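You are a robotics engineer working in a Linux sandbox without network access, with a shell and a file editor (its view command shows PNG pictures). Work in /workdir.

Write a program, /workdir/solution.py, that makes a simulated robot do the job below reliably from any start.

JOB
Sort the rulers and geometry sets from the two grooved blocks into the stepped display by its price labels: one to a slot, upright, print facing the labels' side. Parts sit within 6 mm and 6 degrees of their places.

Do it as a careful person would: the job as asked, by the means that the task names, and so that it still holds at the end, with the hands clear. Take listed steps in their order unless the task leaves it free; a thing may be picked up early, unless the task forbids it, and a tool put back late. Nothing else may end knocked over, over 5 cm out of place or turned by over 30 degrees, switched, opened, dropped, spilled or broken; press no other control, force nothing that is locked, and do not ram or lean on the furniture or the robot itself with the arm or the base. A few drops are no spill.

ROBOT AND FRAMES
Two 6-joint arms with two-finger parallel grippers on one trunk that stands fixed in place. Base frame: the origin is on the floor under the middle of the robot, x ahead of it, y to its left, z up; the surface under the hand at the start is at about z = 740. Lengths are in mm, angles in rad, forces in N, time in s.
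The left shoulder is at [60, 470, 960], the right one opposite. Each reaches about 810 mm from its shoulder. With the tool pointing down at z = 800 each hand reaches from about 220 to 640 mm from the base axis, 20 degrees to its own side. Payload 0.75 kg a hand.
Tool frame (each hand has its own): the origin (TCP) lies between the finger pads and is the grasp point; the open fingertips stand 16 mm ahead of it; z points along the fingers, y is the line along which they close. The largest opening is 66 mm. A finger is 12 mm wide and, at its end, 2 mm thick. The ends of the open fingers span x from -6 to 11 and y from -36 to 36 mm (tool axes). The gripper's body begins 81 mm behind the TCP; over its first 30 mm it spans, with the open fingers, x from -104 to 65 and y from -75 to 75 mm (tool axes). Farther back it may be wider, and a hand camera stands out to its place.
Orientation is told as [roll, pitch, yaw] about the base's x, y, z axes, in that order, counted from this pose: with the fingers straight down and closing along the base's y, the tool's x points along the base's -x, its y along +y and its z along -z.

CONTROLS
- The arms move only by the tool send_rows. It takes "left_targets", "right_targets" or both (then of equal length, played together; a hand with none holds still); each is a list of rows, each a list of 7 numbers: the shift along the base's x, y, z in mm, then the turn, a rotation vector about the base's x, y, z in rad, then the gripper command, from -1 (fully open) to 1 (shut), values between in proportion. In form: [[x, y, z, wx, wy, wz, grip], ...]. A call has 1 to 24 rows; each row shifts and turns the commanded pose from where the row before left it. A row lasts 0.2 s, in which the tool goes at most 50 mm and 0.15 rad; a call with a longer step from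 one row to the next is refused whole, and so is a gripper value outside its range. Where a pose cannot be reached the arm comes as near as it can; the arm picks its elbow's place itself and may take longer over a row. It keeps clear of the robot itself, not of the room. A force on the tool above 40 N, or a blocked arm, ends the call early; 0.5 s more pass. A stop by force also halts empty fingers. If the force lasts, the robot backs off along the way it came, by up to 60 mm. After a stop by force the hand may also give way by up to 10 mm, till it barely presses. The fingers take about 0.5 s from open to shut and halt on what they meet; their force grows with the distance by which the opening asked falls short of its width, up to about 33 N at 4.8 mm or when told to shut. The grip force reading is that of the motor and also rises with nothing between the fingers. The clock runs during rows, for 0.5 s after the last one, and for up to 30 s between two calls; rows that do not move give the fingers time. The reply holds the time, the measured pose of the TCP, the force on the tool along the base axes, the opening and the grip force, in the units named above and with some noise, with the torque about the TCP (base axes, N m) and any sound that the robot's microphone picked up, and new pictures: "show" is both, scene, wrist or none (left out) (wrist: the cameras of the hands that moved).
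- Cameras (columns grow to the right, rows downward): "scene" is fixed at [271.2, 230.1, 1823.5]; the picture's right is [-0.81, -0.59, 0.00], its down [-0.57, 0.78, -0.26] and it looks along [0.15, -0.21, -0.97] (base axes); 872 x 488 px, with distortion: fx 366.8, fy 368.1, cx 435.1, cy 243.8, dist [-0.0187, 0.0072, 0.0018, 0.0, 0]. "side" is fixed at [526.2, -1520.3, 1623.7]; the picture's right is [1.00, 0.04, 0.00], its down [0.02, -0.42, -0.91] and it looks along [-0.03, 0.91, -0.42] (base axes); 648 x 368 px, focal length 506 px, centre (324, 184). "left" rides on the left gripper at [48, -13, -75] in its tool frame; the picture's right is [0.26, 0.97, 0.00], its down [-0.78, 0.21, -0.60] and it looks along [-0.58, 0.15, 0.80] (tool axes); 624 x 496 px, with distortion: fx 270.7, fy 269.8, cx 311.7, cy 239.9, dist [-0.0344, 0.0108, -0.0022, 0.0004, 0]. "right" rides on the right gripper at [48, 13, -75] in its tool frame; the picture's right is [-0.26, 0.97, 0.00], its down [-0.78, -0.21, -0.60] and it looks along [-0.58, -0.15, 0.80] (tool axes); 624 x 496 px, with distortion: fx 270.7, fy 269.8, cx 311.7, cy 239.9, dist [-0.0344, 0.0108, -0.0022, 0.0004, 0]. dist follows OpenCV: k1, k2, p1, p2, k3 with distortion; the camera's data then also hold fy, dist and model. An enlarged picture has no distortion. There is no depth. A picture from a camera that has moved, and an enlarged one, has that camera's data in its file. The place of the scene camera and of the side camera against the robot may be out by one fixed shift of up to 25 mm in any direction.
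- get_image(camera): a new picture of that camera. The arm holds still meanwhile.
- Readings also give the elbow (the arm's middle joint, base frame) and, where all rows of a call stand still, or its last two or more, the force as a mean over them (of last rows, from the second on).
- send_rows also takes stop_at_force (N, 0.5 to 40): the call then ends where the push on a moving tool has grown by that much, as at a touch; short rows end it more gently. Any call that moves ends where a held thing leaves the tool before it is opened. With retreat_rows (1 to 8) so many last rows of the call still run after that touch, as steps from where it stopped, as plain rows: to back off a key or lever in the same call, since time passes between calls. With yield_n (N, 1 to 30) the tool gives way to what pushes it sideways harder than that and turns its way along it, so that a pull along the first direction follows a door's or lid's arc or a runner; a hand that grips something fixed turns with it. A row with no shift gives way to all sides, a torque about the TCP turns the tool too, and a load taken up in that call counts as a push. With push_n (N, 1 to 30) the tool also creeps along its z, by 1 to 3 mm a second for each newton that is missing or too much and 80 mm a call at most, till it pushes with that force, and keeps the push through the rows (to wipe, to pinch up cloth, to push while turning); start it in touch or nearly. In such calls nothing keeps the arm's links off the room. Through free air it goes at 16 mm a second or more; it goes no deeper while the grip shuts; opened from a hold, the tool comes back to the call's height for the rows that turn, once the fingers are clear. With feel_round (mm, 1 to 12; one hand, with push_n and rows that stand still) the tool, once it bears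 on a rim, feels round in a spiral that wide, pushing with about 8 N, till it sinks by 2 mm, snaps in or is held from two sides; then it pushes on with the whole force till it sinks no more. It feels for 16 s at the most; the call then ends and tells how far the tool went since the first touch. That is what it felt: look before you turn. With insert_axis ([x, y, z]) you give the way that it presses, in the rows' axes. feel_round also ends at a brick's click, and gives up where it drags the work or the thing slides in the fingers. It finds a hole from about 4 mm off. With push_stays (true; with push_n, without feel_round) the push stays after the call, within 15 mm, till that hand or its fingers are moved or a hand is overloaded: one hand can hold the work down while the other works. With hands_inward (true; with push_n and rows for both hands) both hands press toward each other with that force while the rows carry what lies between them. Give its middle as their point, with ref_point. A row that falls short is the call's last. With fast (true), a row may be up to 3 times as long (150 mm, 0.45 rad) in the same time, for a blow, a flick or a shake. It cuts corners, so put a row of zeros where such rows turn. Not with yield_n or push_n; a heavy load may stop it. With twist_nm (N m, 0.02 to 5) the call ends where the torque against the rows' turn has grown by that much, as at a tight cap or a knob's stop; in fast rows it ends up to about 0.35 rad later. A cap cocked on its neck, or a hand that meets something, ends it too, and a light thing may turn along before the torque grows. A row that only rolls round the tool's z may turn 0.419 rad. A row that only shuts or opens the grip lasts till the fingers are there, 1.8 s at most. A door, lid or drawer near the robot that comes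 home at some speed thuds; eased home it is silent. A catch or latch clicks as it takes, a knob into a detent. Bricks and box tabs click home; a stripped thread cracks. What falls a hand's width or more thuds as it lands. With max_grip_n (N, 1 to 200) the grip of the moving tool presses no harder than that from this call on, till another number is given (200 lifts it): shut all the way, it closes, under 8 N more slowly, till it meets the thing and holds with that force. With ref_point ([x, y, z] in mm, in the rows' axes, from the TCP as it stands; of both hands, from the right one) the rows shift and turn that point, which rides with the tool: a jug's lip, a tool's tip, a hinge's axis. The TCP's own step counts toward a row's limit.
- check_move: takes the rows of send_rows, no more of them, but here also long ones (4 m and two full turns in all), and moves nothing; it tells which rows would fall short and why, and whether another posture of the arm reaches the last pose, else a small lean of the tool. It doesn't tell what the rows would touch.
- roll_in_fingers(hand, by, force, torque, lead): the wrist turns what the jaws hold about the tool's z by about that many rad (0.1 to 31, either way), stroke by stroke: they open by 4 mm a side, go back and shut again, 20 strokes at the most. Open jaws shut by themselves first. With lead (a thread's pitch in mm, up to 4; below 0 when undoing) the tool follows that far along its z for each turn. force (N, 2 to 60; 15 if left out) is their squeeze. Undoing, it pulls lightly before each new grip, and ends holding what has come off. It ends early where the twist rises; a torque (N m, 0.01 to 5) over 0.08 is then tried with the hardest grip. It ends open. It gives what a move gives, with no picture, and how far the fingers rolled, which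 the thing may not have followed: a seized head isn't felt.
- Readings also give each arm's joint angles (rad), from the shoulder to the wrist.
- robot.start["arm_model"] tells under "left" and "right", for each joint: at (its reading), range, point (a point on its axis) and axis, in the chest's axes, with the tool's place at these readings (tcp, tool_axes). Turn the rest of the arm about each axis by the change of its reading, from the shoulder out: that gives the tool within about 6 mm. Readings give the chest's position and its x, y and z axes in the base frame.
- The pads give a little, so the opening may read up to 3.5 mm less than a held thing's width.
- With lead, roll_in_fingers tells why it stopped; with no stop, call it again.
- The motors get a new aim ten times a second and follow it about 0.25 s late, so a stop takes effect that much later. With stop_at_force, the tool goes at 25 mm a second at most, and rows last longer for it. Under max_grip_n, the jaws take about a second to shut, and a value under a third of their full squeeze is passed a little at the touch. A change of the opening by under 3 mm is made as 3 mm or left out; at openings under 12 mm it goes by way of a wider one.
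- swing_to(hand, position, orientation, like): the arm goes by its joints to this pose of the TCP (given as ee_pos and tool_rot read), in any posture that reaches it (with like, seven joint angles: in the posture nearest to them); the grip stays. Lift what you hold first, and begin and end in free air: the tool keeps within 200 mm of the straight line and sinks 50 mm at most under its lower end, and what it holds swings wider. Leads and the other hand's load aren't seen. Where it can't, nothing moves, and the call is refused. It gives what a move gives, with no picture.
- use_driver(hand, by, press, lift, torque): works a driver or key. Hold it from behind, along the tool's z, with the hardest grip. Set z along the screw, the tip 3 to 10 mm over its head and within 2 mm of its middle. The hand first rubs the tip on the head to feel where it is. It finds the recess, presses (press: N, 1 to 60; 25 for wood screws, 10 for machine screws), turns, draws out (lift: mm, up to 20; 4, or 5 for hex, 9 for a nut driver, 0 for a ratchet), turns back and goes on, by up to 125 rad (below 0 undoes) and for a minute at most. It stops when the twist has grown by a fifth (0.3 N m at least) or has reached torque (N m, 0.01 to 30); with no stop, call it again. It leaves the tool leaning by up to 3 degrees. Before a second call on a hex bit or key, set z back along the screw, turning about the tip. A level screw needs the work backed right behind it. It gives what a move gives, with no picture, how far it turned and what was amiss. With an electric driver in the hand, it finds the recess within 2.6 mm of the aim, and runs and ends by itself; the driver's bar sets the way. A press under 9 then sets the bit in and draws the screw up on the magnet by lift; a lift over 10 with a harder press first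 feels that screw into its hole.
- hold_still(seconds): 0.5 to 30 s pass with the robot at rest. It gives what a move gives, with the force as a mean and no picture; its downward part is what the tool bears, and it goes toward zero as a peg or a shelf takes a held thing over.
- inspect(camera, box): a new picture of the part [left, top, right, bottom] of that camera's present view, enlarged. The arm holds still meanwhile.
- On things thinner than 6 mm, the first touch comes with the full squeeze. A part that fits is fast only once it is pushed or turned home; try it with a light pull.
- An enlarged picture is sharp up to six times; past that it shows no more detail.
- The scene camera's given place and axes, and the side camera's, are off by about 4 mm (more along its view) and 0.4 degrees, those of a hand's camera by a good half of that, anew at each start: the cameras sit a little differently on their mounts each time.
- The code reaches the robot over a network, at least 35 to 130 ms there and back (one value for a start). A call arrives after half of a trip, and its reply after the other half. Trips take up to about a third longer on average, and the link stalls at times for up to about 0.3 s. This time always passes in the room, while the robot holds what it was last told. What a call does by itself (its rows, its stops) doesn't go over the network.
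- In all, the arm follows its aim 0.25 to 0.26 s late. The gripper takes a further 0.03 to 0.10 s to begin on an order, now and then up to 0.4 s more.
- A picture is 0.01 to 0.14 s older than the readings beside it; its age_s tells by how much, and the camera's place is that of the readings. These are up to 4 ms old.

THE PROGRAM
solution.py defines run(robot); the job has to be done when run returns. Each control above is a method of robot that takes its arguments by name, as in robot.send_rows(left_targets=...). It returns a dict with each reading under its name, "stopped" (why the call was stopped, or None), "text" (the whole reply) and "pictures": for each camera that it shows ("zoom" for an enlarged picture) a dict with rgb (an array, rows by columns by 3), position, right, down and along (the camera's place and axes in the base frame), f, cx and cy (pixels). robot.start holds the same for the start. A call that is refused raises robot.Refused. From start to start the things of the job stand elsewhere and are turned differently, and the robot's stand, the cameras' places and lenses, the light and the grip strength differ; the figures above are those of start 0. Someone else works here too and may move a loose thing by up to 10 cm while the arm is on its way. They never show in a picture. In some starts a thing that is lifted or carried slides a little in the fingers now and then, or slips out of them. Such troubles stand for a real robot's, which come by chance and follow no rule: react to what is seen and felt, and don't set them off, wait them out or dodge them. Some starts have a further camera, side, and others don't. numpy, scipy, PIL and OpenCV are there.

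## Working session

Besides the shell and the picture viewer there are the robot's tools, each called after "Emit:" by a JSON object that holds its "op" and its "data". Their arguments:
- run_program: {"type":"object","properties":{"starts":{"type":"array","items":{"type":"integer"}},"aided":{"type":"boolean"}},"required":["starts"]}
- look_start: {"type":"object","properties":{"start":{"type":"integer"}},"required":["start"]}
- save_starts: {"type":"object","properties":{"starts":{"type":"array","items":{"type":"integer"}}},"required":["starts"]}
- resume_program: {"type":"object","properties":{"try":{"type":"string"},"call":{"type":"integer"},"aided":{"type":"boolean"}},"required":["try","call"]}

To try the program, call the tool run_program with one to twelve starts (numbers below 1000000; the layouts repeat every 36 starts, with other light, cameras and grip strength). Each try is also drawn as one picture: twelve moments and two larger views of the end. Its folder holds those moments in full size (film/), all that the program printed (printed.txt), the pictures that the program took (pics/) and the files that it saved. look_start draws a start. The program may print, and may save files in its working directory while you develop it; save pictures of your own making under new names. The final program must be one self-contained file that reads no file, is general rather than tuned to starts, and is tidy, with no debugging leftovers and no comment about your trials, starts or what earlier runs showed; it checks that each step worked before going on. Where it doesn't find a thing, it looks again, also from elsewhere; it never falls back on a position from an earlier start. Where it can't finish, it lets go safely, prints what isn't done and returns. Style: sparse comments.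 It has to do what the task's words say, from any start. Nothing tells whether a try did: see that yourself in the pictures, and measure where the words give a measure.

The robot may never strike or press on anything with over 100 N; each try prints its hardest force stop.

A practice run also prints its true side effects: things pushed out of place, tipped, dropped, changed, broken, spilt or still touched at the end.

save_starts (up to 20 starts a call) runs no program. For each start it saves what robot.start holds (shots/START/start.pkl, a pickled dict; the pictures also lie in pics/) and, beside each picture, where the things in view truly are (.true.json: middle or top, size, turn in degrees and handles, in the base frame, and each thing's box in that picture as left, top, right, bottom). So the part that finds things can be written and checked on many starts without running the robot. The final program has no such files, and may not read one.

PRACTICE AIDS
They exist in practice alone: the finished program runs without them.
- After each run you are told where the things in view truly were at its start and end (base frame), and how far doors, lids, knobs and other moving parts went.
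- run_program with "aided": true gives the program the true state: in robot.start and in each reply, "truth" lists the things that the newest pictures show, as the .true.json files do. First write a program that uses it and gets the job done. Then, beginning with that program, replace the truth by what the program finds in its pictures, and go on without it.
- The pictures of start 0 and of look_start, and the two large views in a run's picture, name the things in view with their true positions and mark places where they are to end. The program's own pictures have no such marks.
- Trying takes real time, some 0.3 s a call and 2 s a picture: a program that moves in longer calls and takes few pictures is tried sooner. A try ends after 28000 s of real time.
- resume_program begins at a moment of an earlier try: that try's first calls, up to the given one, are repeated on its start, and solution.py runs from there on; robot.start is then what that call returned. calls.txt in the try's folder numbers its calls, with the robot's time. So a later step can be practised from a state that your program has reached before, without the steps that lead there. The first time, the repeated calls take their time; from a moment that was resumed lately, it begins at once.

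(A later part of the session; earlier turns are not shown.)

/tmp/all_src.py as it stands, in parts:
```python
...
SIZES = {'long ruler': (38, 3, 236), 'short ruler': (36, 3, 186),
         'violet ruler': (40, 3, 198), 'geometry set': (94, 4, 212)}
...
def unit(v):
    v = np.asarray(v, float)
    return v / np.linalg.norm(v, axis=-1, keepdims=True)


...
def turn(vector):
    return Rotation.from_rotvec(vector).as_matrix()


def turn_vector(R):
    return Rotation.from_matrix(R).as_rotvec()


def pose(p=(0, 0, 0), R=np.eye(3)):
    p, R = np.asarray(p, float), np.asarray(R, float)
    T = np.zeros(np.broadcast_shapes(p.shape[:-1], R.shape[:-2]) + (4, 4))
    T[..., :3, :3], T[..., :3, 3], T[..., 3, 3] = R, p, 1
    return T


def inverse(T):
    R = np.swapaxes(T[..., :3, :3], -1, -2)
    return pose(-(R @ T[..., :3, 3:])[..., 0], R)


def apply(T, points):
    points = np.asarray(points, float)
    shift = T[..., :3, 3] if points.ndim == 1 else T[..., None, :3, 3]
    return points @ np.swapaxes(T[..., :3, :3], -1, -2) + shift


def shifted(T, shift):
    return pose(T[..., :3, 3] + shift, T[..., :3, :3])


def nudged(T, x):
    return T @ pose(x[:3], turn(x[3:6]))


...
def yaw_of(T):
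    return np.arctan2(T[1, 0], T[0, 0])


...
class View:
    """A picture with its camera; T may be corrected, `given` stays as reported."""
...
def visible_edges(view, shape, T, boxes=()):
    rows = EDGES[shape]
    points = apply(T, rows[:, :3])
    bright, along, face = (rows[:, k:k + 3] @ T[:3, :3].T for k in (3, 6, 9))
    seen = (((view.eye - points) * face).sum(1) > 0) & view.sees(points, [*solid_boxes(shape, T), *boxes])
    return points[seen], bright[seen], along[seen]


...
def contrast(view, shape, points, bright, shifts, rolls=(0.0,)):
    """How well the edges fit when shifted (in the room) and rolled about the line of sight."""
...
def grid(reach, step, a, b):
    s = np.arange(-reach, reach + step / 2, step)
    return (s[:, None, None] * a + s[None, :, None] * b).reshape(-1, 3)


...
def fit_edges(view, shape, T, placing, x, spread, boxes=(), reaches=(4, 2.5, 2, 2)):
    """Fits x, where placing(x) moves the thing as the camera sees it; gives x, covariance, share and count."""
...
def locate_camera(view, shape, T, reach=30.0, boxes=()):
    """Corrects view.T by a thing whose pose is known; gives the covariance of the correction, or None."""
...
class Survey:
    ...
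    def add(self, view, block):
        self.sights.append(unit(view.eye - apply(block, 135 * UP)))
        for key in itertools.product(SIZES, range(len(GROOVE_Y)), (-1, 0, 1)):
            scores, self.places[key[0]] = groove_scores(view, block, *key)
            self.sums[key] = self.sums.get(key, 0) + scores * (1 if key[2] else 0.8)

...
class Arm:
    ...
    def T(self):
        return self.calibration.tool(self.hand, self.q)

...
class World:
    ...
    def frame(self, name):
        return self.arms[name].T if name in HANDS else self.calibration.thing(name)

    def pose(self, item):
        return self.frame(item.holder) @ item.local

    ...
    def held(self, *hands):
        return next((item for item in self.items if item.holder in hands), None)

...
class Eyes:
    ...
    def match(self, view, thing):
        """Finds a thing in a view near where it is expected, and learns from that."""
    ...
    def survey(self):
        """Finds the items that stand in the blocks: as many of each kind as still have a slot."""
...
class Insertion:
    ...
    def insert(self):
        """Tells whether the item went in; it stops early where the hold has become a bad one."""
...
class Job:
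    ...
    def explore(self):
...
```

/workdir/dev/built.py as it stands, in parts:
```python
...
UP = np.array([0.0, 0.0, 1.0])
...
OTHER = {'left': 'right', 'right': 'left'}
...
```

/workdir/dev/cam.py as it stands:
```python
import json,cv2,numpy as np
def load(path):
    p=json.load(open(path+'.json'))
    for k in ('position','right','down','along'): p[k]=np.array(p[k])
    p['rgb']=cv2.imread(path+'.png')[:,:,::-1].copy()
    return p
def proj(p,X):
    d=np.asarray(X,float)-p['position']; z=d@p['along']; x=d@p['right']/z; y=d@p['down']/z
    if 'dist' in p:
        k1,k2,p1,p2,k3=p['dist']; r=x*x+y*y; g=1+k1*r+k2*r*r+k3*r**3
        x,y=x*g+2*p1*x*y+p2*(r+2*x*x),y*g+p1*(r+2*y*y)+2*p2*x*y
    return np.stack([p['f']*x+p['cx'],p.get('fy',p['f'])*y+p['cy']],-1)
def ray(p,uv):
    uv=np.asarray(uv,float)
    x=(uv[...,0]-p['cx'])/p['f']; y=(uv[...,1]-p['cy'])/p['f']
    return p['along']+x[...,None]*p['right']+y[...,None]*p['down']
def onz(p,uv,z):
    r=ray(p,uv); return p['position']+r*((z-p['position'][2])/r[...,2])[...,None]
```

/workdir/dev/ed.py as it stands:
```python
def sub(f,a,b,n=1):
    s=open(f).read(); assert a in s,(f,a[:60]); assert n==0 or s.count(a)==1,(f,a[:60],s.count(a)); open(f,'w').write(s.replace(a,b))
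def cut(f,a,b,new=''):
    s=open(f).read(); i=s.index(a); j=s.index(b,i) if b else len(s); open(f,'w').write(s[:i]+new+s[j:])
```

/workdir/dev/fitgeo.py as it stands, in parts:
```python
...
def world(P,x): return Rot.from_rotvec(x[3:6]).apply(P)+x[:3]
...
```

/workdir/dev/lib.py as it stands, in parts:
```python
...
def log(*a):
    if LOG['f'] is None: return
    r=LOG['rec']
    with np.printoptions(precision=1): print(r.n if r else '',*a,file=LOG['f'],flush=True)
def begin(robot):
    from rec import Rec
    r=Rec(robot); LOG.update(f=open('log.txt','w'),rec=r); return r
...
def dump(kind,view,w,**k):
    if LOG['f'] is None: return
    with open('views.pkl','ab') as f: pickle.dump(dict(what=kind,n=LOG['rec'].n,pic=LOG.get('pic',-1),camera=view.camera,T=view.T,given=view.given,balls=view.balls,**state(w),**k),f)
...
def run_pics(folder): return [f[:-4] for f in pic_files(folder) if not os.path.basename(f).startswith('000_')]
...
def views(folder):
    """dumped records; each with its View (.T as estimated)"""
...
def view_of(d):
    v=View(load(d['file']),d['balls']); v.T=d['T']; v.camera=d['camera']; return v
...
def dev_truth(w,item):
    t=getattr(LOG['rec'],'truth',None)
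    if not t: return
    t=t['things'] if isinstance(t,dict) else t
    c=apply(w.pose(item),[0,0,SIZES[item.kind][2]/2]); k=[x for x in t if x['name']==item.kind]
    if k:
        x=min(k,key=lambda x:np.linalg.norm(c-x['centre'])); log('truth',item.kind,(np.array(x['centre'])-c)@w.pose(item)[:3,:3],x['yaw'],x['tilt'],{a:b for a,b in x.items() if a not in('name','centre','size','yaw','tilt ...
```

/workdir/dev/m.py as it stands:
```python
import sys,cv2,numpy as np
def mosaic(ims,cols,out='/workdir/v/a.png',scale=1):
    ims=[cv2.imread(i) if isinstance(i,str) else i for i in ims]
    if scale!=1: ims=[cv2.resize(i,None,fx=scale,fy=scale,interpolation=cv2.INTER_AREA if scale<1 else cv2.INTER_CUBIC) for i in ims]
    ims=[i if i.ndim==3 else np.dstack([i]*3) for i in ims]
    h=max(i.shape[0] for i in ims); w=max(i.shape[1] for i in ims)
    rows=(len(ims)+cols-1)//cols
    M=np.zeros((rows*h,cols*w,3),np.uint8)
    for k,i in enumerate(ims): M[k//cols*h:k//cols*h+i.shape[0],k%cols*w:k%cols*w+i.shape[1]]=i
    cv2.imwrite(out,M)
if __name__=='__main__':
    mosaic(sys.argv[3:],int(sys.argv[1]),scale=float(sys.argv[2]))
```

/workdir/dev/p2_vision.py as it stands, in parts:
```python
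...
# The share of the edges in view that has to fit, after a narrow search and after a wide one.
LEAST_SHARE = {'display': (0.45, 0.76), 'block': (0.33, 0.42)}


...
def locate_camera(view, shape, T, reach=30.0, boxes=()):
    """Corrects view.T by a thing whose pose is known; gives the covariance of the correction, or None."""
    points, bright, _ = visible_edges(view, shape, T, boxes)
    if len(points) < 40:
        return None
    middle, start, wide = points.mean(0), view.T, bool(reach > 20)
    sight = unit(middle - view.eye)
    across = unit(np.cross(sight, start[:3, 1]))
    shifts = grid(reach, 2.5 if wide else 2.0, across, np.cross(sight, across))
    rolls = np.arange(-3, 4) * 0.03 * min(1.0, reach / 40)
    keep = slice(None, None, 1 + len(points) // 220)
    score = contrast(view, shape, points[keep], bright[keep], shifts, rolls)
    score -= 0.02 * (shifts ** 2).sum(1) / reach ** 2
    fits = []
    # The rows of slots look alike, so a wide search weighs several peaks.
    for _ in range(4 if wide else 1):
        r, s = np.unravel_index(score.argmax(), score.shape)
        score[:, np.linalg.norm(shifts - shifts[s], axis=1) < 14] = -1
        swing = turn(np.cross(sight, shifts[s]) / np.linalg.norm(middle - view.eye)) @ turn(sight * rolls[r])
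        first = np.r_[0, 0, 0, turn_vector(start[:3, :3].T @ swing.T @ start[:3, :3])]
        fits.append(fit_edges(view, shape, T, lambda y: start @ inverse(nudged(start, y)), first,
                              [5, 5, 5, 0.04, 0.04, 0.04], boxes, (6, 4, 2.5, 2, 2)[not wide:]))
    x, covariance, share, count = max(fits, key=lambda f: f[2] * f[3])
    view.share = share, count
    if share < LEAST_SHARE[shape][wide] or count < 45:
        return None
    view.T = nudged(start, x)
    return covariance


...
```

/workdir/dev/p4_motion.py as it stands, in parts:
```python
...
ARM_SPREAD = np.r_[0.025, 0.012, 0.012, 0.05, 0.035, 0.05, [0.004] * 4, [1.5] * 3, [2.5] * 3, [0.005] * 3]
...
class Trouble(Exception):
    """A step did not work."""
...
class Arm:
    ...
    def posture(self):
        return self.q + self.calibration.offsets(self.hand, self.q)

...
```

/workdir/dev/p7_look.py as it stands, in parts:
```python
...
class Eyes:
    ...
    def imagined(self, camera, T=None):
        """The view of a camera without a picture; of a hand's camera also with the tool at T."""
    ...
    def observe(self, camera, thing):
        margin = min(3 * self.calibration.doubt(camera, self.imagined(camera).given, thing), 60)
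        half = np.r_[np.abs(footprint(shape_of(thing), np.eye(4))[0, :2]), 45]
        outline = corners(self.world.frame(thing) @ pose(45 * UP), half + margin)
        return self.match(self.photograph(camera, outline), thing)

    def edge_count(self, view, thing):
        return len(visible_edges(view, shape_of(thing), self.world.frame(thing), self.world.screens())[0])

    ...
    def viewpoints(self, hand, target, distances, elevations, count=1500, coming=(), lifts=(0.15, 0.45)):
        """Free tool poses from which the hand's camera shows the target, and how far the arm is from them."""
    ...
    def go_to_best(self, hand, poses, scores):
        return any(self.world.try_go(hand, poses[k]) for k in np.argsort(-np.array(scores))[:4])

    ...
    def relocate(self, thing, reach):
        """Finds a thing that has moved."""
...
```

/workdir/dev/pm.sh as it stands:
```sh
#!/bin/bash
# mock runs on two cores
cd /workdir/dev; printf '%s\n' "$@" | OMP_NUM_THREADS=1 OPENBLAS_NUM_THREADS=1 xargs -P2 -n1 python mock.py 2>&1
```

View /workdir/v/a.png

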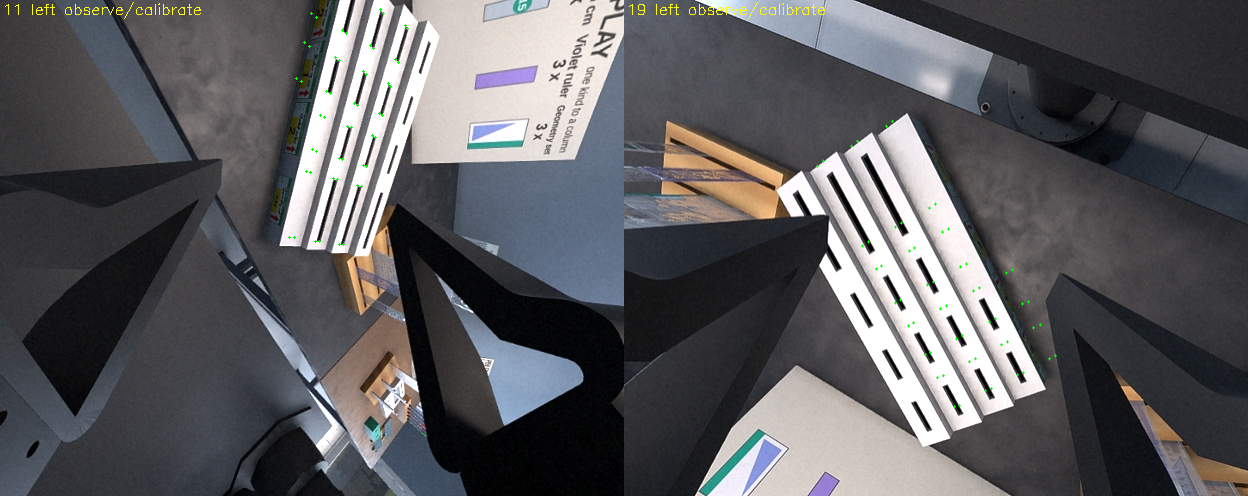

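```bash
cd /workdir/dev && cat > t53.py <<'E'
import lib,sys
from lib import *
f='../runs/021_start14415'
V=views(f)
# view records hold the state after the match; reload the photo record for the state before
ph=[]
fh=open(f+'/views.pkl','rb')
while True:
    try: d=pickle.load(fh)
    except Exception: break
    if d['what']=='photo': ph.append(d)
P=run_pics(f)
for d in ph:
    if d['n'] in (11,):
        d['file']=P[d['pic']]
        v=view_of(d); T=d['things']['display']; start=v.T; reach=90
        points,bright,_=visible_edges(v,'display',T)
        middle=points.mean(0); sight=unit(middle-v.eye); across=unit(np.cross(sight,start[:3,1]))
        shifts=grid(reach,2.5,across,np.cross(sight,across)); rolls=np.arange(-3,4)*0.03
        keep=slice(None,None,1+len(points)//220)
        score=contrast(v,'display',points[keep],bright[keep],shifts,rolls); score-=0.02*(shifts**2).sum(1)/reach**2
        for _ in range(8):
            r,s=np.unravel_index(score.argmax(),score.shape); sc=score[r,s]
            score[:,np.linalg.norm(shifts-shifts[s],axis=1)<14]=-1
            swing=turn(np.cross(sight,shifts[s])/np.linalg.norm(middle-v.eye))@turn(sight*rolls[r])
            first=np.r_[0,0,0,turn_vector(start[:3,:3].T@swing.T@start[:3,:3])]
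            x,c,share,count=fit_edges(v,'display',T,lambda y:start@inverse(nudged(start,y)),first,[5,5,5,.04,.04,.04],(),(6,4,2.5,2,2))
            print(round(sc,3),shifts[s],rolls[r],x,share,count)
E
python t53.py
cat > t54.py <<'E'
import glob,re,numpy as np
rows=[]
for f in glob.glob('../runs/0[12]*/log.txt'):
    for l in open(f):
        m=re.match(r'(\d+) match (\w+) (display|left block|right block) (True|False) ([\d.]+) \(([\d.e-]+), (\d+)\)',l)
        if m: rows.append((f.split('/')[2],int(m[1]),m[2],m[3].split()[-1],m[4]=='True',float(m[5]),float(m[6]),int(m[7])))
for shape in('display','block'):
  for cam in ('scene','hand'):
    for wide in(1,0):
        r=[x for x in rows if x[3]==shape and (x[5]*3>20)==wide and (x[2]=='scene')==(cam=='scene') and x[0]!='021_start14415']
        if not r: continue
        s=np.array([x[6] for x in r if x[4]])
        print(shape,cam,'wide' if wide else 'narrow',len(r),'rejected',len(r)-len(s),np.percentile(s,[0,1,5,25,50]).round(2))
        if wide and shape=='display': print([(x[0],x[1],x[4],round(x[6],2)) for x in r if x[6]<0.88 or not x[4]])
E
python t54.py
```

```text
0.134 [ 0.72 -5.82  3.96] 0.09 [20.63 -0.18 12.18  0.01 -0.02 -0.13] 0.7833333333333333 282
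0.119 [ 16.38 -18.45  26.77] 0.06 [-1.06 -9.72 -1.75 -0.01 -0.06 -0.07] 0.1989100817438692 73
0.11 [27.31 -4.23 29.88] 0.06 [-12.64  -8.72   0.47  -0.04  -0.05  -0.06] 0.2 69
0.096 [-46.39 -69.37  -8.21] 0.09 [ 33.99 -15.88   1.42   0.16  -0.01  -0.13] 0.25 98
0.095 [ 33.95 -23.72  47.41] -0.09 [-6.06  8.16  1.91  0.04 -0.15  0.04] 0.11695906432748537 40
0.095 [40.56 25.39 26.77] 0.09 [-4.08 12.2   7.29 -0.07 -0.03 -0.12] 0.47249190938511326 146
0.091 [-60.86 -43.56 -37.14] 0.09 [ 20.56 -17.25   2.07   0.12   0.09  -0.07] 0.125 49
0.09 [10.51  6.18  7.16] 0.09 [16.99  5.17 15.47  0.   -0.01 -0.12] 0.5673352435530086 198
display scene wide 61 rejected 0 [0.94 0.96 0.97 1.   1.  ]
[]
display scene narrow 152 rejected 1 [0.79 0.86 0.95 0.99 1.  ]
display hand wide 284 rejected 15 [0.57 0.65 0.92 0.98 0.99]
[('016_start18', 11, False, 0.69), ('016_start18', 13, False, 0.76), ('016_start18', 15, True, 0.82), ('021_start5046', 11, False, 0.63), ('015_start46', 42, True, 0.88), ('018_start51', 11, False, 0.59), ('018_start51', 13, False, 0.43), ('015_start20', 43, True, 0.86), ('015_start7', 43, True, 0.71), ('015_start7', 45, True, 0.72), ('017_start37', 13, False, 0.67), ('017_start37', 15, False, 0.59), ('017_start37', 17, False, 0.63), ('017_start37', 19, False, 0.58), ('017_start37', 21, False, 0.58), ('017_start37', 23, False, 0.67), ('017_start37', 25, False, 0.61), ('017_start37', 27, False, 0.62), ('019_start51', 11, False, 0.6), ('019_start51', 13, False, 0.16), ('015_start18', 12, True, 0.61), ('015_start18', 14, True, 0.65), ('015_start18', 17, True, 0.57), ('015_start18', 43, True, 0.66), ('015_start18', 45, True, 0.64), ('017_start46', 22, True, 0.85)]
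display hand narrow 1070 rejected 2 [0.58 0.77 0.88 0.96 0.99]
block scene wide 122 rejected 0 [0.66 0.67 0.69 0.72 0.75]
block scene narrow 441 rejected 2 [0.66 0.68 0.71 0.79 0.93]
block hand wide 2 rejected 0 [0.58 0.58 0.59 0.63 0.69]
block hand narrow 1611 rejected 21 [0.33 0.45 0.53 0.6  0.66]
```

```bash
cd /workdir/dev && cat > t55.py <<'E'
# collects the early hand views of the display with their matched poses
import lib,sys
from lib import *
out=[]
for f in sorted(glob.glob('../runs/01[6-9]_*')+glob.glob('../runs/02*')):
    if not os.path.exists(f+'/views.pkl'): continue
    P=run_pics(f); fh=open(f+'/views.pkl','rb'); ph={}
    sh={int(m[1]):float(m[2]) for m in (__import__('re').match(r'(\d+) match \w+ display \w+ [\d.]+ \(([\d.e-]+),',l) for l in open(f+'/log.txt')) if m}
    while True:
        try: d=pickle.load(fh)
        except Exception: break
        if d['n']>45: break
        if d['what']=='photo': ph[d['pic']]=d
        elif d['camera']!='scene' and d['thing']=='display':
            p=ph[d['of']]
            out.append(dict(run=f,n=d['n'],camera=d['camera'],file=P[d['of']],balls=d['balls'],given=d['given'],before=p['T'],Db=p['things']['display'],T=d['T'],D=d['things']['display'],ok=d['ok'],share=sh.get(d['n'],0)))
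pickle.dump(out,open('/tmp/early.pkl','wb'))
print(len(out))
E=[]
for d in out:
    if d['ok'] and d['share']>0.9:
        X=inverse(inverse(d['Db'])@d['given'])@(inverse(d['D'])@d['T']); E.append(np.r_[X[:3,3],turn_vector(X[:3,:3])*1000])
E=np.array(E); print(len(E),E.std(0),np.abs(E).max(0),np.percentile(np.abs(E),95,axis=0))
E
python t55.py; grep -n "def contrast" -A14 p2_vision.py; grep -h "seek" ../runs/02*/log.txt | head -40
```

```text
557
530 [ 6.23  5.99  5.67 27.6  31.29 38.35] [ 27.58  24.45  26.09  90.64  92.45 131.89] [12.24 13.61 11.12 55.1  65.7  71.38]
150:def contrast(view, shape, points, bright, shifts, rolls=(0.0,)):
151-    """How well the edges fit when shifted (in the room) and rolled about the line of sight."""
152-    middle = points.mean(0)
153-    image = np.log(blur(edge_image(view, shape), max(0.7, view.scale(middle))) + 12)
154-    moves = view.project(middle + shifts) - view.project(middle)
155-    scores = []
156-    for roll in rolls:
157-        R = turn(unit(middle - view.eye) * roll)
158-        light, dark = (sample(image, view.project((points + s * bright - middle) @ R.T + middle) + moves[:, None])
159-                       for s in (3, -3))
160-        scores.append(np.clip(light - dark, -0.5, 0.5).mean(1))
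161-    return np.array(scores)
162-
163-
164-def grid(reach, step, a, b):
```

```bash
cd /workdir/dev && cat > t56.py <<'E'
# success of the wide camera search from spoiled starts
import lib,sys
from lib import *
D=[d for d in pickle.load(open('/tmp/early.pkl','rb')) if d['ok'] and d['share']>0.9 and d['run'][8:]!='021_start14415' or 0]
rng=np.random.default_rng(1); part=int(sys.argv[1]); res=[]; t0=time.process_time()
for k,d in enumerate(D[::2]):
    x=rng.normal(size=6)*[9,9,9,.045,.045,.06]
    if k%2!=part: continue
    v=View(load(d['file']),d['balls']); v.T=nudged(d['T'],x); v.share=(0,0)
    c=locate_camera(v,'display',d['D'],90)
    off=np.linalg.norm(apply(inverse(v.T),d['D'][:3,3])-apply(inverse(d['T']),d['D'][:3,3]))
    res.append((c is not None,off,v.share[0]))
r=np.array(res,float); ok=r[:,0]>0
print(len(r),'right',(ok&(r[:,1]<6)).sum(),'wrong',(ok&(r[:,1]>=6)).sum(),'none',(~ok).sum(),'cpu',round((time.process_time()-t0)/len(r),2))
print('wrong',r[ok&(r[:,1]>=6),1:].tolist()); print('none',np.sort(r[~ok,2])); print('right low',np.sort(r[ok&(r[:,1]<6),2])[:8])
E
export OMP_NUM_THREADS=1 OPENBLAS_NUM_THREADS=1; (python t56.py 0 & python t56.py 1; wait)
```

```text
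131 right 119 wrong 1 none 11 cpu 0.53
wrong [[78.05170249672122, 0.7916666666666666]]
none [0.   0.   0.   0.   0.   0.14 0.7  0.72 0.72 0.73 0.73]
right low [0.87 0.88 0.91 0.92 0.92 0.92 0.92 0.92]
132 right 122 wrong 0 none 10 cpu 0.53
wrong []
none [0.   0.   0.   0.   0.   0.26 0.61 0.65 0.66 0.73]
right low [0.88 0.91 0.92 0.92 0.93 0.93 0.93 0.93]
```

```bash
cd /workdir/dev && python - <<'E'
from ed import *
cut('p2_vision.py',"    rolls = np.arange(-3, 4) * 0.03 * min(1.0, reach / 40)\n","    view.share = share, count\n",'''    rolls = np.arange(-6, 7) * 0.03 if reach > 50 else np.arange(-3, 4) * 0.03 * min(1.0, reach / 40)
    keep = slice(None, None, 1 + len(points) // 220)
    score = contrast(view, shape, points[keep], bright[keep], shifts, rolls)
    score -= 0.02 * (shifts ** 2).sum(1) / reach ** 2

    def best_fit(guesses):
        fits = [fit_edges(view, shape, T, lambda y: start @ inverse(nudged(start, y)), guess,
                          [5, 5, 5, 0.04, 0.04, 0.04], boxes, (6, 4, 2.5, 2, 2)[not wide:]) for guess in guesses]
        return max(fits, key=lambda f: f[2] * f[3])

    guesses = []
    for _ in range(4 if wide else 1):
        r, s = np.unravel_index(score.argmax(), score.shape)
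        score[:, np.linalg.norm(shifts - shifts[s], axis=1) < 14] = -1
        swing = turn(np.cross(sight, shifts[s]) / np.linalg.norm(middle - view.eye)) @ turn(sight * rolls[r])
        guesses.append(np.r_[0, 0, 0, turn_vector(start[:3, :3].T @ swing.T @ start[:3, :3])])
    x, covariance, share, count = best_fit(guesses)
    if wide:
        # The rows look alike, so the fit is tried on the neighbouring ones too.
        row = np.r_[start[:3, :3].T @ T[:3, :3] @ ROW_PITCH[shape], 0, 0, 0]
        x, covariance, share, count = best_fit([x + k * row for k in range(-2, 3)])
''')
sub('p2_vision.py',"LEAST_SHARE = {'display': (0.45, 0.76), 'block': (0.33, 0.42)}\n","LEAST_SHARE = {'display': (0.45, 0.82), 'block': (0.33, 0.42)}\nROW_PITCH = {'display': (0.0, 42.0, 15.0), 'block': (0.0, 52.0, 0.0)}\n")
E
cat ed.py; sed -n 219,256p p2_vision.py; export OMP_NUM_THREADS=1 OPENBLAS_NUM_THREADS=1; (python t56.py 0 & python t56.py 1; wait)
```

```text
def sub(f,a,b,n=1):
    s=open(f).read(); assert a in s,(f,a[:60]); assert n==0 or s.count(a)==1,(f,a[:60],s.count(a)); open(f,'w').write(s.replace(a,b))
def cut(f,a,b,new=''):
    s=open(f).read(); i=s.index(a); j=s.index(b,i) if b else len(s); open(f,'w').write(s[:i]+new+s[j:])

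def locate_camera(view, shape, T, reach=30.0, boxes=()):
    """Corrects view.T by a thing whose pose is known; gives the covariance of the correction, or None."""
    points, bright, _ = visible_edges(view, shape, T, boxes)
    if len(points) < 40:
        return None
    middle, start, wide = points.mean(0), view.T, bool(reach > 20)
    sight = unit(middle - view.eye)
    across = unit(np.cross(sight, start[:3, 1]))
    shifts = grid(reach, 2.5 if wide else 2.0, across, np.cross(sight, across))
    rolls = np.arange(-6, 7) * 0.03 if reach > 50 else np.arange(-3, 4) * 0.03 * min(1.0, reach / 40)
    keep = slice(None, None, 1 + len(points) // 220)
    score = contrast(view, shape, points[keep], bright[keep], shifts, rolls)
    score -= 0.02 * (shifts ** 2).sum(1) / reach ** 2

    def best_fit(guesses):
        fits = [fit_edges(view, shape, T, lambda y: start @ inverse(nudged(start, y)), guess,
                          [5, 5, 5, 0.04, 0.04, 0.04], boxes, (6, 4, 2.5, 2, 2)[not wide:]) for guess in guesses]
        return max(fits, key=lambda f: f[2] * f[3])

    guesses = []
    for _ in range(4 if wide else 1):
        r, s = np.unravel_index(score.argmax(), score.shape)
        score[:, np.linalg.norm(shifts - shifts[s], axis=1) < 14] = -1
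        swing = turn(np.cross(sight, shifts[s]) / np.linalg.norm(middle - view.eye)) @ turn(sight * rolls[r])
        guesses.append(np.r_[0, 0, 0, turn_vector(start[:3, :3].T @ swing.T @ start[:3, :3])])
    x, covariance, share, count = best_fit(guesses)
    if wide:
        # The rows look alike, so the fit is tried on the neighbouring ones too.
        row = np.r_[start[:3, :3].T @ T[:3, :3] @ ROW_PITCH[shape], 0, 0, 0]
        x, covariance, share, count = best_fit([x + k * row for k in range(-2, 3)])
    view.share = share, count
    if share < LEAST_SHARE[shape][wide] or count < 45:
        return None
    view.T = nudged(start, x)
    return covariance


131 right 125 wrong 0 none 6 cpu 0.91
wrong []
none [0.   0.   0.   0.   0.13 0.78]
right low [0.87 0.88 0.91 0.92 0.92 0.92 0.92 0.92]
132 right 127 wrong 0 none 5 cpu 0.94
wrong []
none [0. 0. 0. 0. 0.]
right low [0.88 0.9  0.92 0.92 0.93 0.93 0.93 0.93]
```

```bash
cd /workdir/dev && cat > t57.py <<'E'
import lib,sys
from lib import *
D=[d for d in pickle.load(open('/tmp/early.pkl','rb')) if not(d['ok'] and d['share']>0.9)]
for d in D:
    v=View(load(d['file']),d['balls']); v.T=d['before']; v.share=(0,0)
    c=locate_camera(v,'display',d['Db'],90)
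    X=inverse(d['given'])@v.T
    print(d['run'][8:],d['n'],d['camera'],d['ok'],round(d['share'],2),'->',c is not None,np.round(v.share,2),X[:3,3],turn_vector(X[:3,:3]))
E
python t57.py; grep -n "def match" -A14 p7_look.py; grep -n "def calibrate" -A16 p7_look.py; grep -n "def update" -A18 p4_motion.py; grep -h " calibrate " ../runs/02*/log.txt | wc -l
```

```text
016_start18 11 left False 0.69 -> True [  0.99 304.  ] [ -4.44 -20.94 -18.87] [ 0.01 -0.04 -0.03]
016_start18 13 left False 0.76 -> True [  0.98 280.  ] [  7.23 -23.52 -16.6 ] [ 0.03 -0.04 -0.03]
016_start18 15 left True 0.82 -> True [  0.99 337.  ] [26.64 -8.69 -5.05] [ 0.05 -0.02 -0.01]
017_start37 10 left True 0.89 -> True [  0.99 293.  ] [-2.57 12.27  1.91] [-0.    0.01 -0.01]
017_start37 13 left False 0.67 -> True [  1. 314.] [ 8.44 -4.65 -3.77] [ 0.    0.01 -0.  ]
017_start37 15 left False 0.59 -> True [  1. 322.] [ 9.22 -4.28 -1.81] [-0.    0.01 -0.  ]
017_start37 17 left False 0.63 -> True [  1. 320.] [ 9.32 -1.15  0.73] [-0.    0.01 -0.01]
017_start37 19 left False 0.58 -> True [  1. 347.] [ 9.34 -2.52  1.35] [-0.    0.02 -0.  ]
017_start37 21 left False 0.58 -> True [  1. 342.] [9.97 0.66 0.4 ] [-0.    0.01 -0.01]
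017_start37 23 left False 0.67 -> True [  0.98 340.  ] [8.69 0.16 2.99] [-0.01  0.01 -0.01]
017_start37 25 left False 0.61 -> True [  1. 340.] [ 9.91 -0.7   0.73] [-0.    0.01 -0.01]
017_start37 27 left False 0.62 -> True [  1. 341.] [ 9.08 -4.26 -0.81] [-0.    0.02 -0.  ]
017_start46 22 right True 0.85 -> True [  0.97 368.  ] [-5.17  4.46  3.68] [ 0.02 -0.01 -0.03]
018_start51 11 left False 0.59 -> True [  1. 386.] [-23.66  -8.58 -16.4 ] [ 0.01 -0.02 -0.13]
018_start51 13 left False 0.43 -> True [  0.98 256.  ] [-32.74   2.77  -5.67] [-0.04  0.01 -0.14]
019_start51 11 left False 0.6 -> True [  1. 386.] [-23.86  -8.2  -16.15] [ 0.01 -0.01 -0.13]
019_start51 13 left False 0.16 -> True [  0.97 257.  ] [-32.22   2.79  -5.86] [-0.04  0.01 -0.14]
021_start14415 11 left True 0.78 -> True [  1. 376.] [-17.71  -0.01  -7.26] [ 0.01 -0.02 -0.13]
021_start14415 13 left False 0.74 -> True [  1. 377.] [ 23.16  -3.23 -19.08] [ 0.09  0.03 -0.08]
021_start14415 15 left False 0.69 -> True [  1. 301.] [23.7  18.02 -8.86] [ 0.09  0.06 -0.05]
021_start14415 17 left False 0.72 -> True [  1. 331.] [ 25.11   9.32 -12.53] [ 0.09  0.04 -0.06]
021_start14415 19 left False 0.99 -> True [  0.99 375.  ] [ 22.4   -5.92 -20.27] [ 0.08 -0.   -0.08]
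021_start14415 21 left False 0.99 -> True [  0.99 375.  ] [ 21.96  -5.26 -20.77] [ 0.08  0.   -0.09]
021_start14415 23 left False 0.73 -> True [  1. 366.] [ 21.25   8.24 -18.29] [ 0.08  0.02 -0.11]
021_start14415 25 left False 1.0 -> True [  1. 354.] [ 21.89  -3.76 -19.7 ] [ 0.07 -0.01 -0.12]
021_start14415 27 left True 0.76 -> True [  1. 354.] [ 24.65   0.94 -15.7 ] [ 0.09  0.02 -0.09]
021_start5046 11 left False 0.63 -> True [  0.99 298.  ] [ 8.66 10.96 19.97] [-0.02  0.01 -0.01]
57:    def match(self, view, thing):
58-        """Finds a thing in a view near where it is expected, and learns from that."""
59-        view.T = self.calibration.camera(view.camera, view.given)
60-        doubt, T = self.calibration.doubt(view.camera, view.given, thing), self.world.frame(thing)
61-        covariance = locate_camera(view, shape_of(thing), T, np.clip(3 * doubt, 6, 90), self.world.screens())
62-        seen = inverse(T) @ view.T
63-        matched = covariance is not None and self.calibration.update(view.camera, view.given, thing, seen, covariance)
64-        view.T = self.world.frame(thing) @ seen if matched else self.calibration.camera(view.camera, view.given)
65-        log('match', view.camera, thing, matched, round(doubt, 1), getattr(view, 'share', None))
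66-        return matched
67-
68-    def observe(self, camera, thing):
69-        margin = min(3 * self.calibration.doubt(camera, self.imagined(camera).given, thing), 60)
70-        half = np.r_[np.abs(footprint(shape_of(thing), np.eye(4))[0, :2]), 45]
71-        outline = corners(self.world.frame(thing) @ pose(45 * UP), half + margin)
137:    def calibrate(self, hand, thing='display', enough=1.6, most=9):
138-        """Looks at a thing from postures in which it is least well known."""
139-        for _ in range(most):
140-            poses, travel = self.viewpoints(hand, apply(self.world.frame(thing), 60 * UP), (230, 460), (0.45, 1.45))
141-            views = [self.imagined(hand, T) for T in poses[:60]]
142-            doubt = np.array([self.calibration.doubt(hand, view.given, thing) for view in views])
143-            counts = np.array([self.edge_count(view, thing) for view in views])
144-            log('calibrate', hand, len(poses), doubt.max(initial=0).round(1))
145-            if doubt.max(initial=0) < enough:
146-                return
147-            score = np.log(np.minimum(doubt, 10)) + np.minimum(counts, 300) / 150 - travel[:60] / 1500
148-            if self.go_to_best(hand, poses, score):
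149-                self.observe(hand, thing)
150-
151-    def relocate(self, thing, reach):
152-        """Finds a thing that has moved."""
153-        world, T = self.world, self.world.frame(thing)
78:    def update(self, name, given, thing, seen, covariance):
79-        """Takes in a camera pose seen against a thing, unless it is too unlikely."""
80-        noise = 16 * covariance + np.diag([0.5] * 3 + [0.0014] * 3) ** 2
81-        x = self.x
82-        for _ in range(3):
83-            e, J = self.misfit(name, given, thing, seen, x)
84-            e = e + J @ (self.x - x)
85-            S = J @ self.P @ J.T + noise
86-            K = np.linalg.solve(S, J @ self.P).T
87-            x = self.x - K @ e
88-        log('surprise', round(e @ np.linalg.solve(S, e)))
89-        if e @ np.linalg.solve(S, e) > 28:
90-            return False
91-        self.x, self.P = x, self.P - K @ S @ K.T
92-        return True
93-
94-
95-# ---------------------------------------------------------------- moving an arm
96-
334
```

```bash
cd /workdir/dev && for f in ../runs/02*/log.txt ../runs/019*/log.txt; do echo "$(echo $f | cut -d/ -f3) $(awk '$1<45 && $2=="surprise"{printf "%s ",$3} $2=="calibrate" && $1<45{n[$3]++; last[$3]=$5} END{print "|",n["left"],last["left"],n["right"],last["right"]}' $f) max later $(awk '$1>=45 && $2=="surprise"{if($3>m)m=$3; if($3>28)c++} END{print m,c+0}' $f)"; done
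```

```text
020_start108 0 0 0 4 1 1 1 1 4 3 2 0 0 0 0 0 1 1 1 0 | 6 1.4 5 1.6 max later 71 3
020_start44 0 0 0 3 2 2 1 1 1 5 1 1 1 1 0 0 0 5 | 7 1.1 6 1.4 max later 5 0
020_start45 0 0 0 1 1 1 2 1 1 4 2 1 3 1 0 0 0 6 | 7 1.1 6 1.6 max later 6 0
020_start47 1 1 1 1 1 2 2 1 3 4 3 2 1 5 0 1 0 1 2 | 7 1.3 6 1.3 max later 18 0
020_start50 1 0 0 6 3 1 2 1 1 3 2 1 1 0 1 0 0 1 | 7 1.2 5 1.5 max later 3 0
020_start56 0 0 0 3 2 7 1 1 2 4 3 2 1 1 1 0 0 0 12 | 7 1.4 7 1.0 max later 12 0
020_start57 0 1 0 4 3 1 1 1 0 2 1 1 0 0 0 0 0 0 2 | 7 1.4 7 1.3 max later 2 0
020_start75 1 0 0 3 1 1 1 0 1 3 2 2 1 1 0 0 0 0 | 7 1.6 7 1.5 max later 2 0
020_start86 1 0 0 5 1 1 2 2 1 3 4 2 1 0 0 0 2 2 | 7 1.2 5 1.6 max later 10 0
020_start93 1 0 0 2 5 2 0 3 2 2 1 1 0 0 0 0 1 0 | 6 1.4 6 1.3 max later 2 0
020_start95 0 0 0 3 1 2 2 4 4 4 1 2 2 0 0 0 4 2 1 | 6 1.3 6 1.4 max later 12 0
020_start96 0 0 1 2 2 4 14 2 4 2 4 1 9 4 0 0 0 1 1 | 6 1.3 7 1.2 max later 5 0
021_start1009 1 0 0 1 3 1 0 0 0 0 2 1 1 1 1 0 0 0 1 | 8 1.5 6 1.4 max later 9 0
021_start108019 1 0 0 5 3 3 1 4 4 2 2 1 2 0 0 0 0 3 7 | 6 1.4 7 1.2 max later 11 0
021_start10813 0 0 0 5 3 1 1 1 1 3 1 0 1 1 1 0 0 0 2 1 | 7 1.4 7 1.2 max later 4 0
021_start14415 0 0 0 16 96 104 107 16 14 11 6 5 4 0 0 0 | 9 14.7 6 1.6 max later 109 55
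021_start20176 0 0 1 4 1 5 2 1 2 1 2 1 0 0 0 1 8 7 2 | 6 1.5 6 1.3 max later 11 0
021_start2018 0 0 0 6 3 0 0 1 0 1 0 1 8 2 2 2 19 5 | 9 2.1 7 1.5 max later 6 0
021_start36017 1 0 0 4 5 1 1 5 2 1 3 1 1 0 0 0 1 0 8 | 6 0.9 6 1.5 max later 13 0
021_start3604 0 0 0 5 4 3 1 1 1 1 1 3 1 1 0 0 0 1 1 | 6 1.3 7 1.2 max later 4 0
021_start5046 2 0 1 4 3 1 0 0 0 5 3 2 1 1 0 0 0 2 | 8 1.6 6 1.3 max later 4 0
021_start72018 0 0 0 4 2 2 3 0 1 2 8 5 1 0 0 0 0 0 | 6 1.5 7 1.4 max later 18 0
021_start7207 0 0 0 7 6 3 1 2 8 2 3 1 1 0 0 0 0 8 3 | 6 1.5 7 1.2 max later 12 0
019_start39 1 0 0 1 1 1 1 0 0 0 3 2 3 3 1 0 0 0 | 8 0.9 6 1.3 max later 3 0
019_start44 0 0 0 3 1 2 1 1 1 5 2 1 1 1 0 0 0 5 | 7 1.1 6 1.4 max later 8 0
019_start47 1 1 1 2 1 2 1 2 1 4 2 2 1 2 0 1 0 1 2 | 7 1.3 6 1.3 max later 4 0
019_start50 1 0 0 6 3 2 2 1 0 2 2 2 0 2 0 1 0 0 1 | 7 1.3 6 1.5 max later 5 0
019_start51 0 0 0 10 4 1 1 1 3 4 1 1 2 0 0 0 1 2 | 8 1.5 6 1.6 max later 4 0
019_start72 0 0 0 2 2 3 1 1 1 1 0 1 0 0 0 0 0 1 0 | 6 1.4 7 1.1 max later 4 0
```

```bash
cd /workdir/dev && grep -n "STOPPED" -B8 -A8 ../runs/021_start2018/log.txt | cut -c1-180
```

```text
980-653 confirm display ['left', 'scene', 'right']
981-654 surprise 0
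982-654 match left display True 0.9 (1.0, 115)
983-655 refit violet ruler 0.44 [-2. -1.] 0.0
984-656 drive right 2 [0.5 0.3 4. ] [  2.   0. -12. -11.   3.  11.] 19 23
985-657 drive right 2 [1.3 1.5 4.1] [  0.   9. -26.  -1.   6.   0.] 21 24
986-658 drive right 1 [1.7 1.6 2.2] [ -1.  14. -31.   1.  10.   0.] -19 -19
987-659 drive right 1 [ 0.5  0.3 -3.4] [ 1.  4.  3. -4. -4. -2.] -22 -32
988:660 STOPPED stopped in row 2 (right hand): the force on the tool passed its limit at 40 N (the readings are from after the stop); the commanded pose is now the measured one [-2
989-660 BROKE OFF (np.float64(14.762783238608142), np.float64(0.026142899211393733))
990-660 settle [-0.8 -0.5  9.9]
991-661 drive right 2 [0.7 0.6 2.5] [ -0.  10. -27.  -2.  16.   5.] -19 -8
992-661 settle [ 0.9 -0.2  9.5]
993-661 foot [ 0.9 -0.2  9.5] 0.0
994:662 STOPPED stopped in row 2 (right hand): the force on the tool passed its limit at 40 N (the readings are from after the stop); the commanded pose is now the measured one [-2
995-662 BROKE OFF (np.float64(16.945336004811896), np.float64(0.023722472221748406))
996-662 foot [-1.   0.1 -0.5] 0.0
997-663 drive right 2 [0.9 0.4 4.5] [ -0.   3. -18.  -3.   8.   3.] -19 1
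998-663 foot [ 0.6 -1.2 -0. ] 4.5
999-664 drive right 2 [ 0.1  0.6 -4.9] [-0.  6.  4.  4. -4.  0.] -19 -23
1000-664 foot [ 0.7  0.1 -8.8] 0.0
1001-665 refit violet ruler 0.4 [-0.  -0.5] 0.0
1002-665 foot [ 0.7  0.1 -9.3] 0.0
```

```bash
cd /workdir/dev && sed -n 134,170p p7_look.py && grep -n "def loosen" -A4 p4_motion.py && grep -n "calibrate(" p*.py mock.py
```

```text
        world.left_wall = max(600, world.frame('left block')[1, 3] + 235)
        return shown

    def calibrate(self, hand, thing='display', enough=1.6, most=9):
        """Looks at a thing from postures in which it is least well known."""
        for _ in range(most):
            poses, travel = self.viewpoints(hand, apply(self.world.frame(thing), 60 * UP), (230, 460), (0.45, 1.45))
            views = [self.imagined(hand, T) for T in poses[:60]]
            doubt = np.array([self.calibration.doubt(hand, view.given, thing) for view in views])
            counts = np.array([self.edge_count(view, thing) for view in views])
            log('calibrate', hand, len(poses), doubt.max(initial=0).round(1))
            if doubt.max(initial=0) < enough:
                return
            score = np.log(np.minimum(doubt, 10)) + np.minimum(counts, 300) / 150 - travel[:60] / 1500
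            if self.go_to_best(hand, poses, score):
                self.observe(hand, thing)

    def relocate(self, thing, reach):
        """Finds a thing that has moved."""
        world, T = self.world, self.world.frame(thing)
        for view in self.overviews([T[:3, 3]] * 3):
            found = seek_thing(view, shape_of(thing), T, reach, world.screens(lambda item: item.holder == thing))
            if found is not None:
                break
        else:
            raise Trouble(f'the {thing} was not found again')
        log('RELOCATED', thing, step_between(T, found) * [1, 1, 1, 57.3, 57.3, 57.3])
        self.calibration.put(thing, found, 4)
        self.match(view, thing)
        hand = HANDS[int(found[1, 3] < 0)]
        self.calibrate(OTHER[hand] if world.held(hand) else hand, thing, 1.8, 3)

    def study(self, hand, thing, count, survey):
        """Adds pictures of a block to its survey, from sides as far apart as can be had."""
        frame, outline = self.world.frame(thing), corners(*self.world.bound(thing))
        target = apply(frame, 135 * UP)
        for _ in range(count):
59:    def loosen(self, name, spread):
60-        k = self.part[name]
61-        self.P[k, k] += np.array([spread, spread, spread / 150]) ** 2
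62-
63-    def misfit(self, name, given, thing, seen, x):
p7_look.py:137:    def calibrate(self, hand, thing='display', enough=1.6, most=9):
p7_look.py:164:        self.calibrate(OTHER[hand] if world.held(hand) else hand, thing, 1.8, 3)
p8_job.py:114:            self.eyes.calibrate(hand)
```

```bash
cd /workdir/dev && python - <<'E'
from ed import *
cut('p7_look.py',"    def calibrate(self, hand, thing='display'","    def relocate(",'''    def seek_doubt(self, hand, thing, enough):
        """Brings a hand's camera to where a thing's place is poorly known; tells whether there is such a posture."""
        poses, travel = self.viewpoints(hand, apply(self.world.frame(thing), 60 * UP), (230, 460), (0.45, 1.45))
        views = [self.imagined(hand, T) for T in poses[:60]]
        doubt = np.array([self.calibration.doubt(hand, view.given, thing) for view in views])
        counts = np.array([self.edge_count(view, thing) for view in views])
        log('calibrate', hand, len(poses), doubt.max(initial=0).round(1))
        if views and doubt.max() < enough:
            return False
        self.go_to_best(hand, poses, np.log(np.minimum(doubt, 10)) + np.minimum(counts, 300) / 150 - travel[:60] / 1500)
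        return True

    def calibrate(self, hand):
        """Measures an arm's errors against the display; a look that does not fit casts doubt on the earlier ones."""
        for k in range(18):
            if not self.seek_doubt(hand, 'display', 1.6 if k < 10 else 2.5):
                return
            if not self.observe(hand, 'display'):
                self.calibration.distrust(hand)
        raise Trouble(f'the {hand} arm could not be measured against the display')

''')
sub('p7_look.py',"""        self.calibrate(OTHER[hand] if world.held(hand) else hand, thing, 1.8, 3)
""","""        hand = OTHER[hand] if world.held(hand) else hand
        for _ in range(3):
            if not self.seek_doubt(hand, thing, 1.8):
                return
            self.observe(hand, thing)
""")
sub('p4_motion.py',"""    def misfit(self, name""","""    def distrust(self, hand):
        k = self.part[hand]
        self.P[k, k] += (ARM_SPREAD / 2) ** 2

    def misfit(self, name""")
E
python build.py; ./pm.sh 4 15 10 | tail; grep -c . mock.py; grep -n "locate_camera\|def match\|Eyes\." mock.py | head
```

```text
undefined set()
unused []
unused attrs []
2458 lines; over 120: []
14 of 14 slots are filled.
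4 placed 14 shoves 0 sim 1327 calls 646 pics 133 cpu 37
14 of 14 slots are filled.
15 placed 14 shoves 1 sim 1413 calls 676 pics 135 cpu 45
14 of 14 slots are filled.
10 placed 14 shoves 0 sim 1534 calls 745 pics 139 cpu 32
62
39:    def locate_camera(view,shape,T,reach=30,boxes=()):
44:    lib.locate_camera=locate_camera
```

```bash
cd /workdir && cat > solution.py <<'E'
import sys; sys.path.insert(0,'/workdir/dev')
import lib, numpy as np
def run(robot):
    r=lib.begin(robot); real=lib.locate_camera; done=set()
    def spoiled(view,shape,T,*a):
        c=real(view,shape,T,*a)
        if c is not None and view.camera!='scene' and view.camera not in done:
            done.add(view.camera); best=None
            view.T=lib.shifted(view.T,T[:3,:3]@np.array([0,42,15.])*(0.6 if view.camera=='left' else -0.5)); lib.log('SPOILED')
        return c
    lib.locate_camera=spoiled
    job=lib.Job(r); job.explore(); job.eyes.survey()
    for i in job.world.items: lib.dev_truth(job.world,i)
    print(job.world.frame('display')[:3,3],np.degrees(lib.yaw_of(job.world.frame('display'))))
    for i in job.world.items: print(i.kind,lib.apply(job.world.pose(i),[0,0,lib.SIZES[i.kind][2]/2]).round())
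E
```

```text
(no output)
```

Emit:
{"op": "run_program", "data": {"starts": [14415,2018], "aided": true}}

```text
start 14415: the program ran to its end; ended at 232 s after 91 calls; force stops 0; side effects: none; picture: runs/022_start14415/film.png
truly, at the start (base frame, mm): stepped display middle [441.0, 10.0, 788.0], turned -129.0 degrees; long ruler middle [569.0, -252.0, 867.0], turned -90.0 degrees; short ruler middle [515.0, -259.0, 842.0], turned -90.0 degrees; long ruler middle [517.0, -369.0, 867.0], turned -90.0 degrees; short ruler middle [411.0, -364.0, 842.0], turned 90.0 degrees; violet ruler middle [412.0, -274.0, 848.0], turned -90.0 degrees; geometry set middle [565.0, -348.0, 855.0], turned -90.0 degrees; long ruler middle [591.0, 394.0, 867.0], turned -61.0 degrees; short ruler middle [559.0, 342.0, 842.0], turned -61.0 degrees; violet ruler middle [551.0, 463.0, 848.0], turned -61.0 degrees; geometry set middle [461.0, -289.0, 855.0], turned 90.0 degrees; long ruler middle [510.0, 435.0, 867.0], turned 119.0 degrees; short ruler middle [419.0, 379.0, 842.0], turned -61.0 degrees; violet ruler middle [466.0, 296.0, 848.0], turned 119.0 degrees; geometry set middle [501.0, 333.0, 855.0], turned -61.0 degrees; grooved block middle [483.0, -314.0, 762.0], turned -90.0 degrees
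truly, at the end (base frame, mm): stepped display middle [441.0, 10.0, 788.0], turned -129.0 degrees; long ruler middle [569.0, -252.0, 867.0], turned -90.0 degrees; short ruler middle [515.0, -259.0, 842.0], turned -90.0 degrees; long ruler middle [517.0, -369.0, 867.0], turned -90.0 degrees; short ruler middle [411.0, -364.0, 842.0], turned 90.0 degrees; violet ruler middle [412.0, -274.0, 848.0], turned -90.0 degrees; geometry set middle [565.0, -348.0, 855.0], turned -90.0 degrees; long ruler middle [591.0, 394.0, 867.0], turned -61.0 degrees; short ruler middle [559.0, 342.0, 842.0], turned -61.0 degrees; violet ruler middle [551.0, 463.0, 848.0], turned -61.0 degrees; geometry set middle [461.0, -289.0, 855.0], turned 90.0 degrees; long ruler middle [510.0, 435.0, 867.0], turned 119.0 degrees; short ruler middle [419.0, 379.0, 842.0], turned -61.0 degrees; violet ruler middle [466.0, 296.0, 848.0], turned 119.0 degrees; geometry set middle [501.0, 333.0, 855.0], turned -61.0 degrees
[436.18   7.73 740.  ] -129.0382254822913
short ruler [416. 376. 842.]
long ruler [ 511. -372.  867.]
violet ruler [ 406. -276.  848.]
short ruler [ 405. -366.  842.]
long ruler [588. 391. 867.]
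geometry set [ 455. -292.  855.]
violet ruler [462. 293. 848.]
long ruler [ 563. -254.  867.]
geometry set [498. 330. 855.]
long ruler [507. 431. 867.]
short ruler [555. 339. 842.]
short ruler [ 509. -262.  842.]
violet ruler [548. 460. 848.]
geometry set [ 558. -350.  855.]

start 2018: the program ran to its end; ended at 255 s after 99 calls; force stops 0; side effects: none; picture: runs/022_start2018/film.png
truly, at the start (base frame, mm): stepped display middle [557.0, 18.0, 788.0], turned 68.0 degrees; long ruler middle [593.0, -265.0, 867.0], turned -92.0 degrees; short ruler middle [539.0, -270.0, 842.0], turned -92.0 degrees; long ruler middle [536.0, -380.0, 867.0], turned -92.0 degrees; short ruler middle [431.0, -371.0, 842.0], turned 88.0 degrees; violet ruler middle [435.0, -281.0, 848.0], turned -92.0 degrees; geometry set middle [585.0, -361.0, 855.0], turned -92.0 degrees; long ruler middle [632.0, 318.0, 867.0], turned -118.0 degrees; short ruler middle [571.0, 317.0, 842.0], turned -118.0 degrees; violet ruler middle [669.0, 389.0, 848.0], turned -118.0 degrees; geometry set middle [483.0, -298.0, 855.0], turned 88.0 degrees; long ruler middle [622.0, 408.0, 867.0], turned 62.0 degrees; short ruler middle [527.0, 455.0, 842.0], turned -118.0 degrees; violet ruler middle [482.0, 371.0, 848.0], turned 62.0 degrees; geometry set middle [532.0, 361.0, 855.0], turned -118.0 degrees; grooved block middle [505.0, -324.0, 762.0], turned -92.0 degrees
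truly, at the end (base frame, mm): stepped display middle [557.0, 18.0, 788.0], turned 68.0 degrees; long ruler middle [593.0, -265.0, 867.0], turned -92.0 degrees; short ruler middle [539.0, -270.0, 842.0], turned -92.0 degrees; long ruler middle [536.0, -380.0, 867.0], turned -92.0 degrees; short ruler middle [431.0, -371.0, 842.0], turned 88.0 degrees; violet ruler middle [435.0, -281.0, 848.0], turned -92.0 degrees; geometry set middle [585.0, -361.0, 855.0], turned -92.0 degrees; long ruler middle [632.0, 318.0, 867.0], turned -118.0 degrees; short ruler middle [571.0, 317.0, 842.0], turned -118.0 degrees; violet ruler middle [669.0, 389.0, 848.0], turned -118.0 degrees; geometry set middle [483.0, -298.0, 855.0], turned 88.0 degrees; long ruler middle [622.0, 408.0, 867.0], turned 62.0 degrees; short ruler middle [527.0, 455.0, 842.0], turned -118.0 degrees; violet ruler middle [482.0, 371.0, 848.0], turned 62.0 degrees; geometry set middle [532.0, 361.0, 855.0], turned -118.0 degrees
[555.54  10.18 740.  ] 66.56345736525171
long ruler [ 529. -387.  867.]
violet ruler [ 429. -287.  848.]
violet ruler [487. 365. 848.]
short ruler [ 423. -376.  842.]
long ruler [ 588. -273.  867.]
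long ruler [628. 400. 867.]
short ruler [534. 449. 842.]
geometry set [ 477. -305.  855.]
long ruler [637. 310. 867.]
short ruler [575. 310. 842.]
geometry set [537. 354. 855.]
geometry set [ 577. -369.  855.]
violet ruler [675. 380. 848.]
short ruler [ 533. -278.  842.]
```

```bash
cd /workdir/runs && for f in 022*/log.txt; do echo $f; grep -E "SPOILED|surprise|match|calibrate" $f | head -90 | cut -c1-70 | paste - - - | column -t -s$'\t' | cut -c1-200; done
```

```text
022_start14415/log.txt
022_start2018/log.txtbash: column: command not found
bash: column: command not found
```

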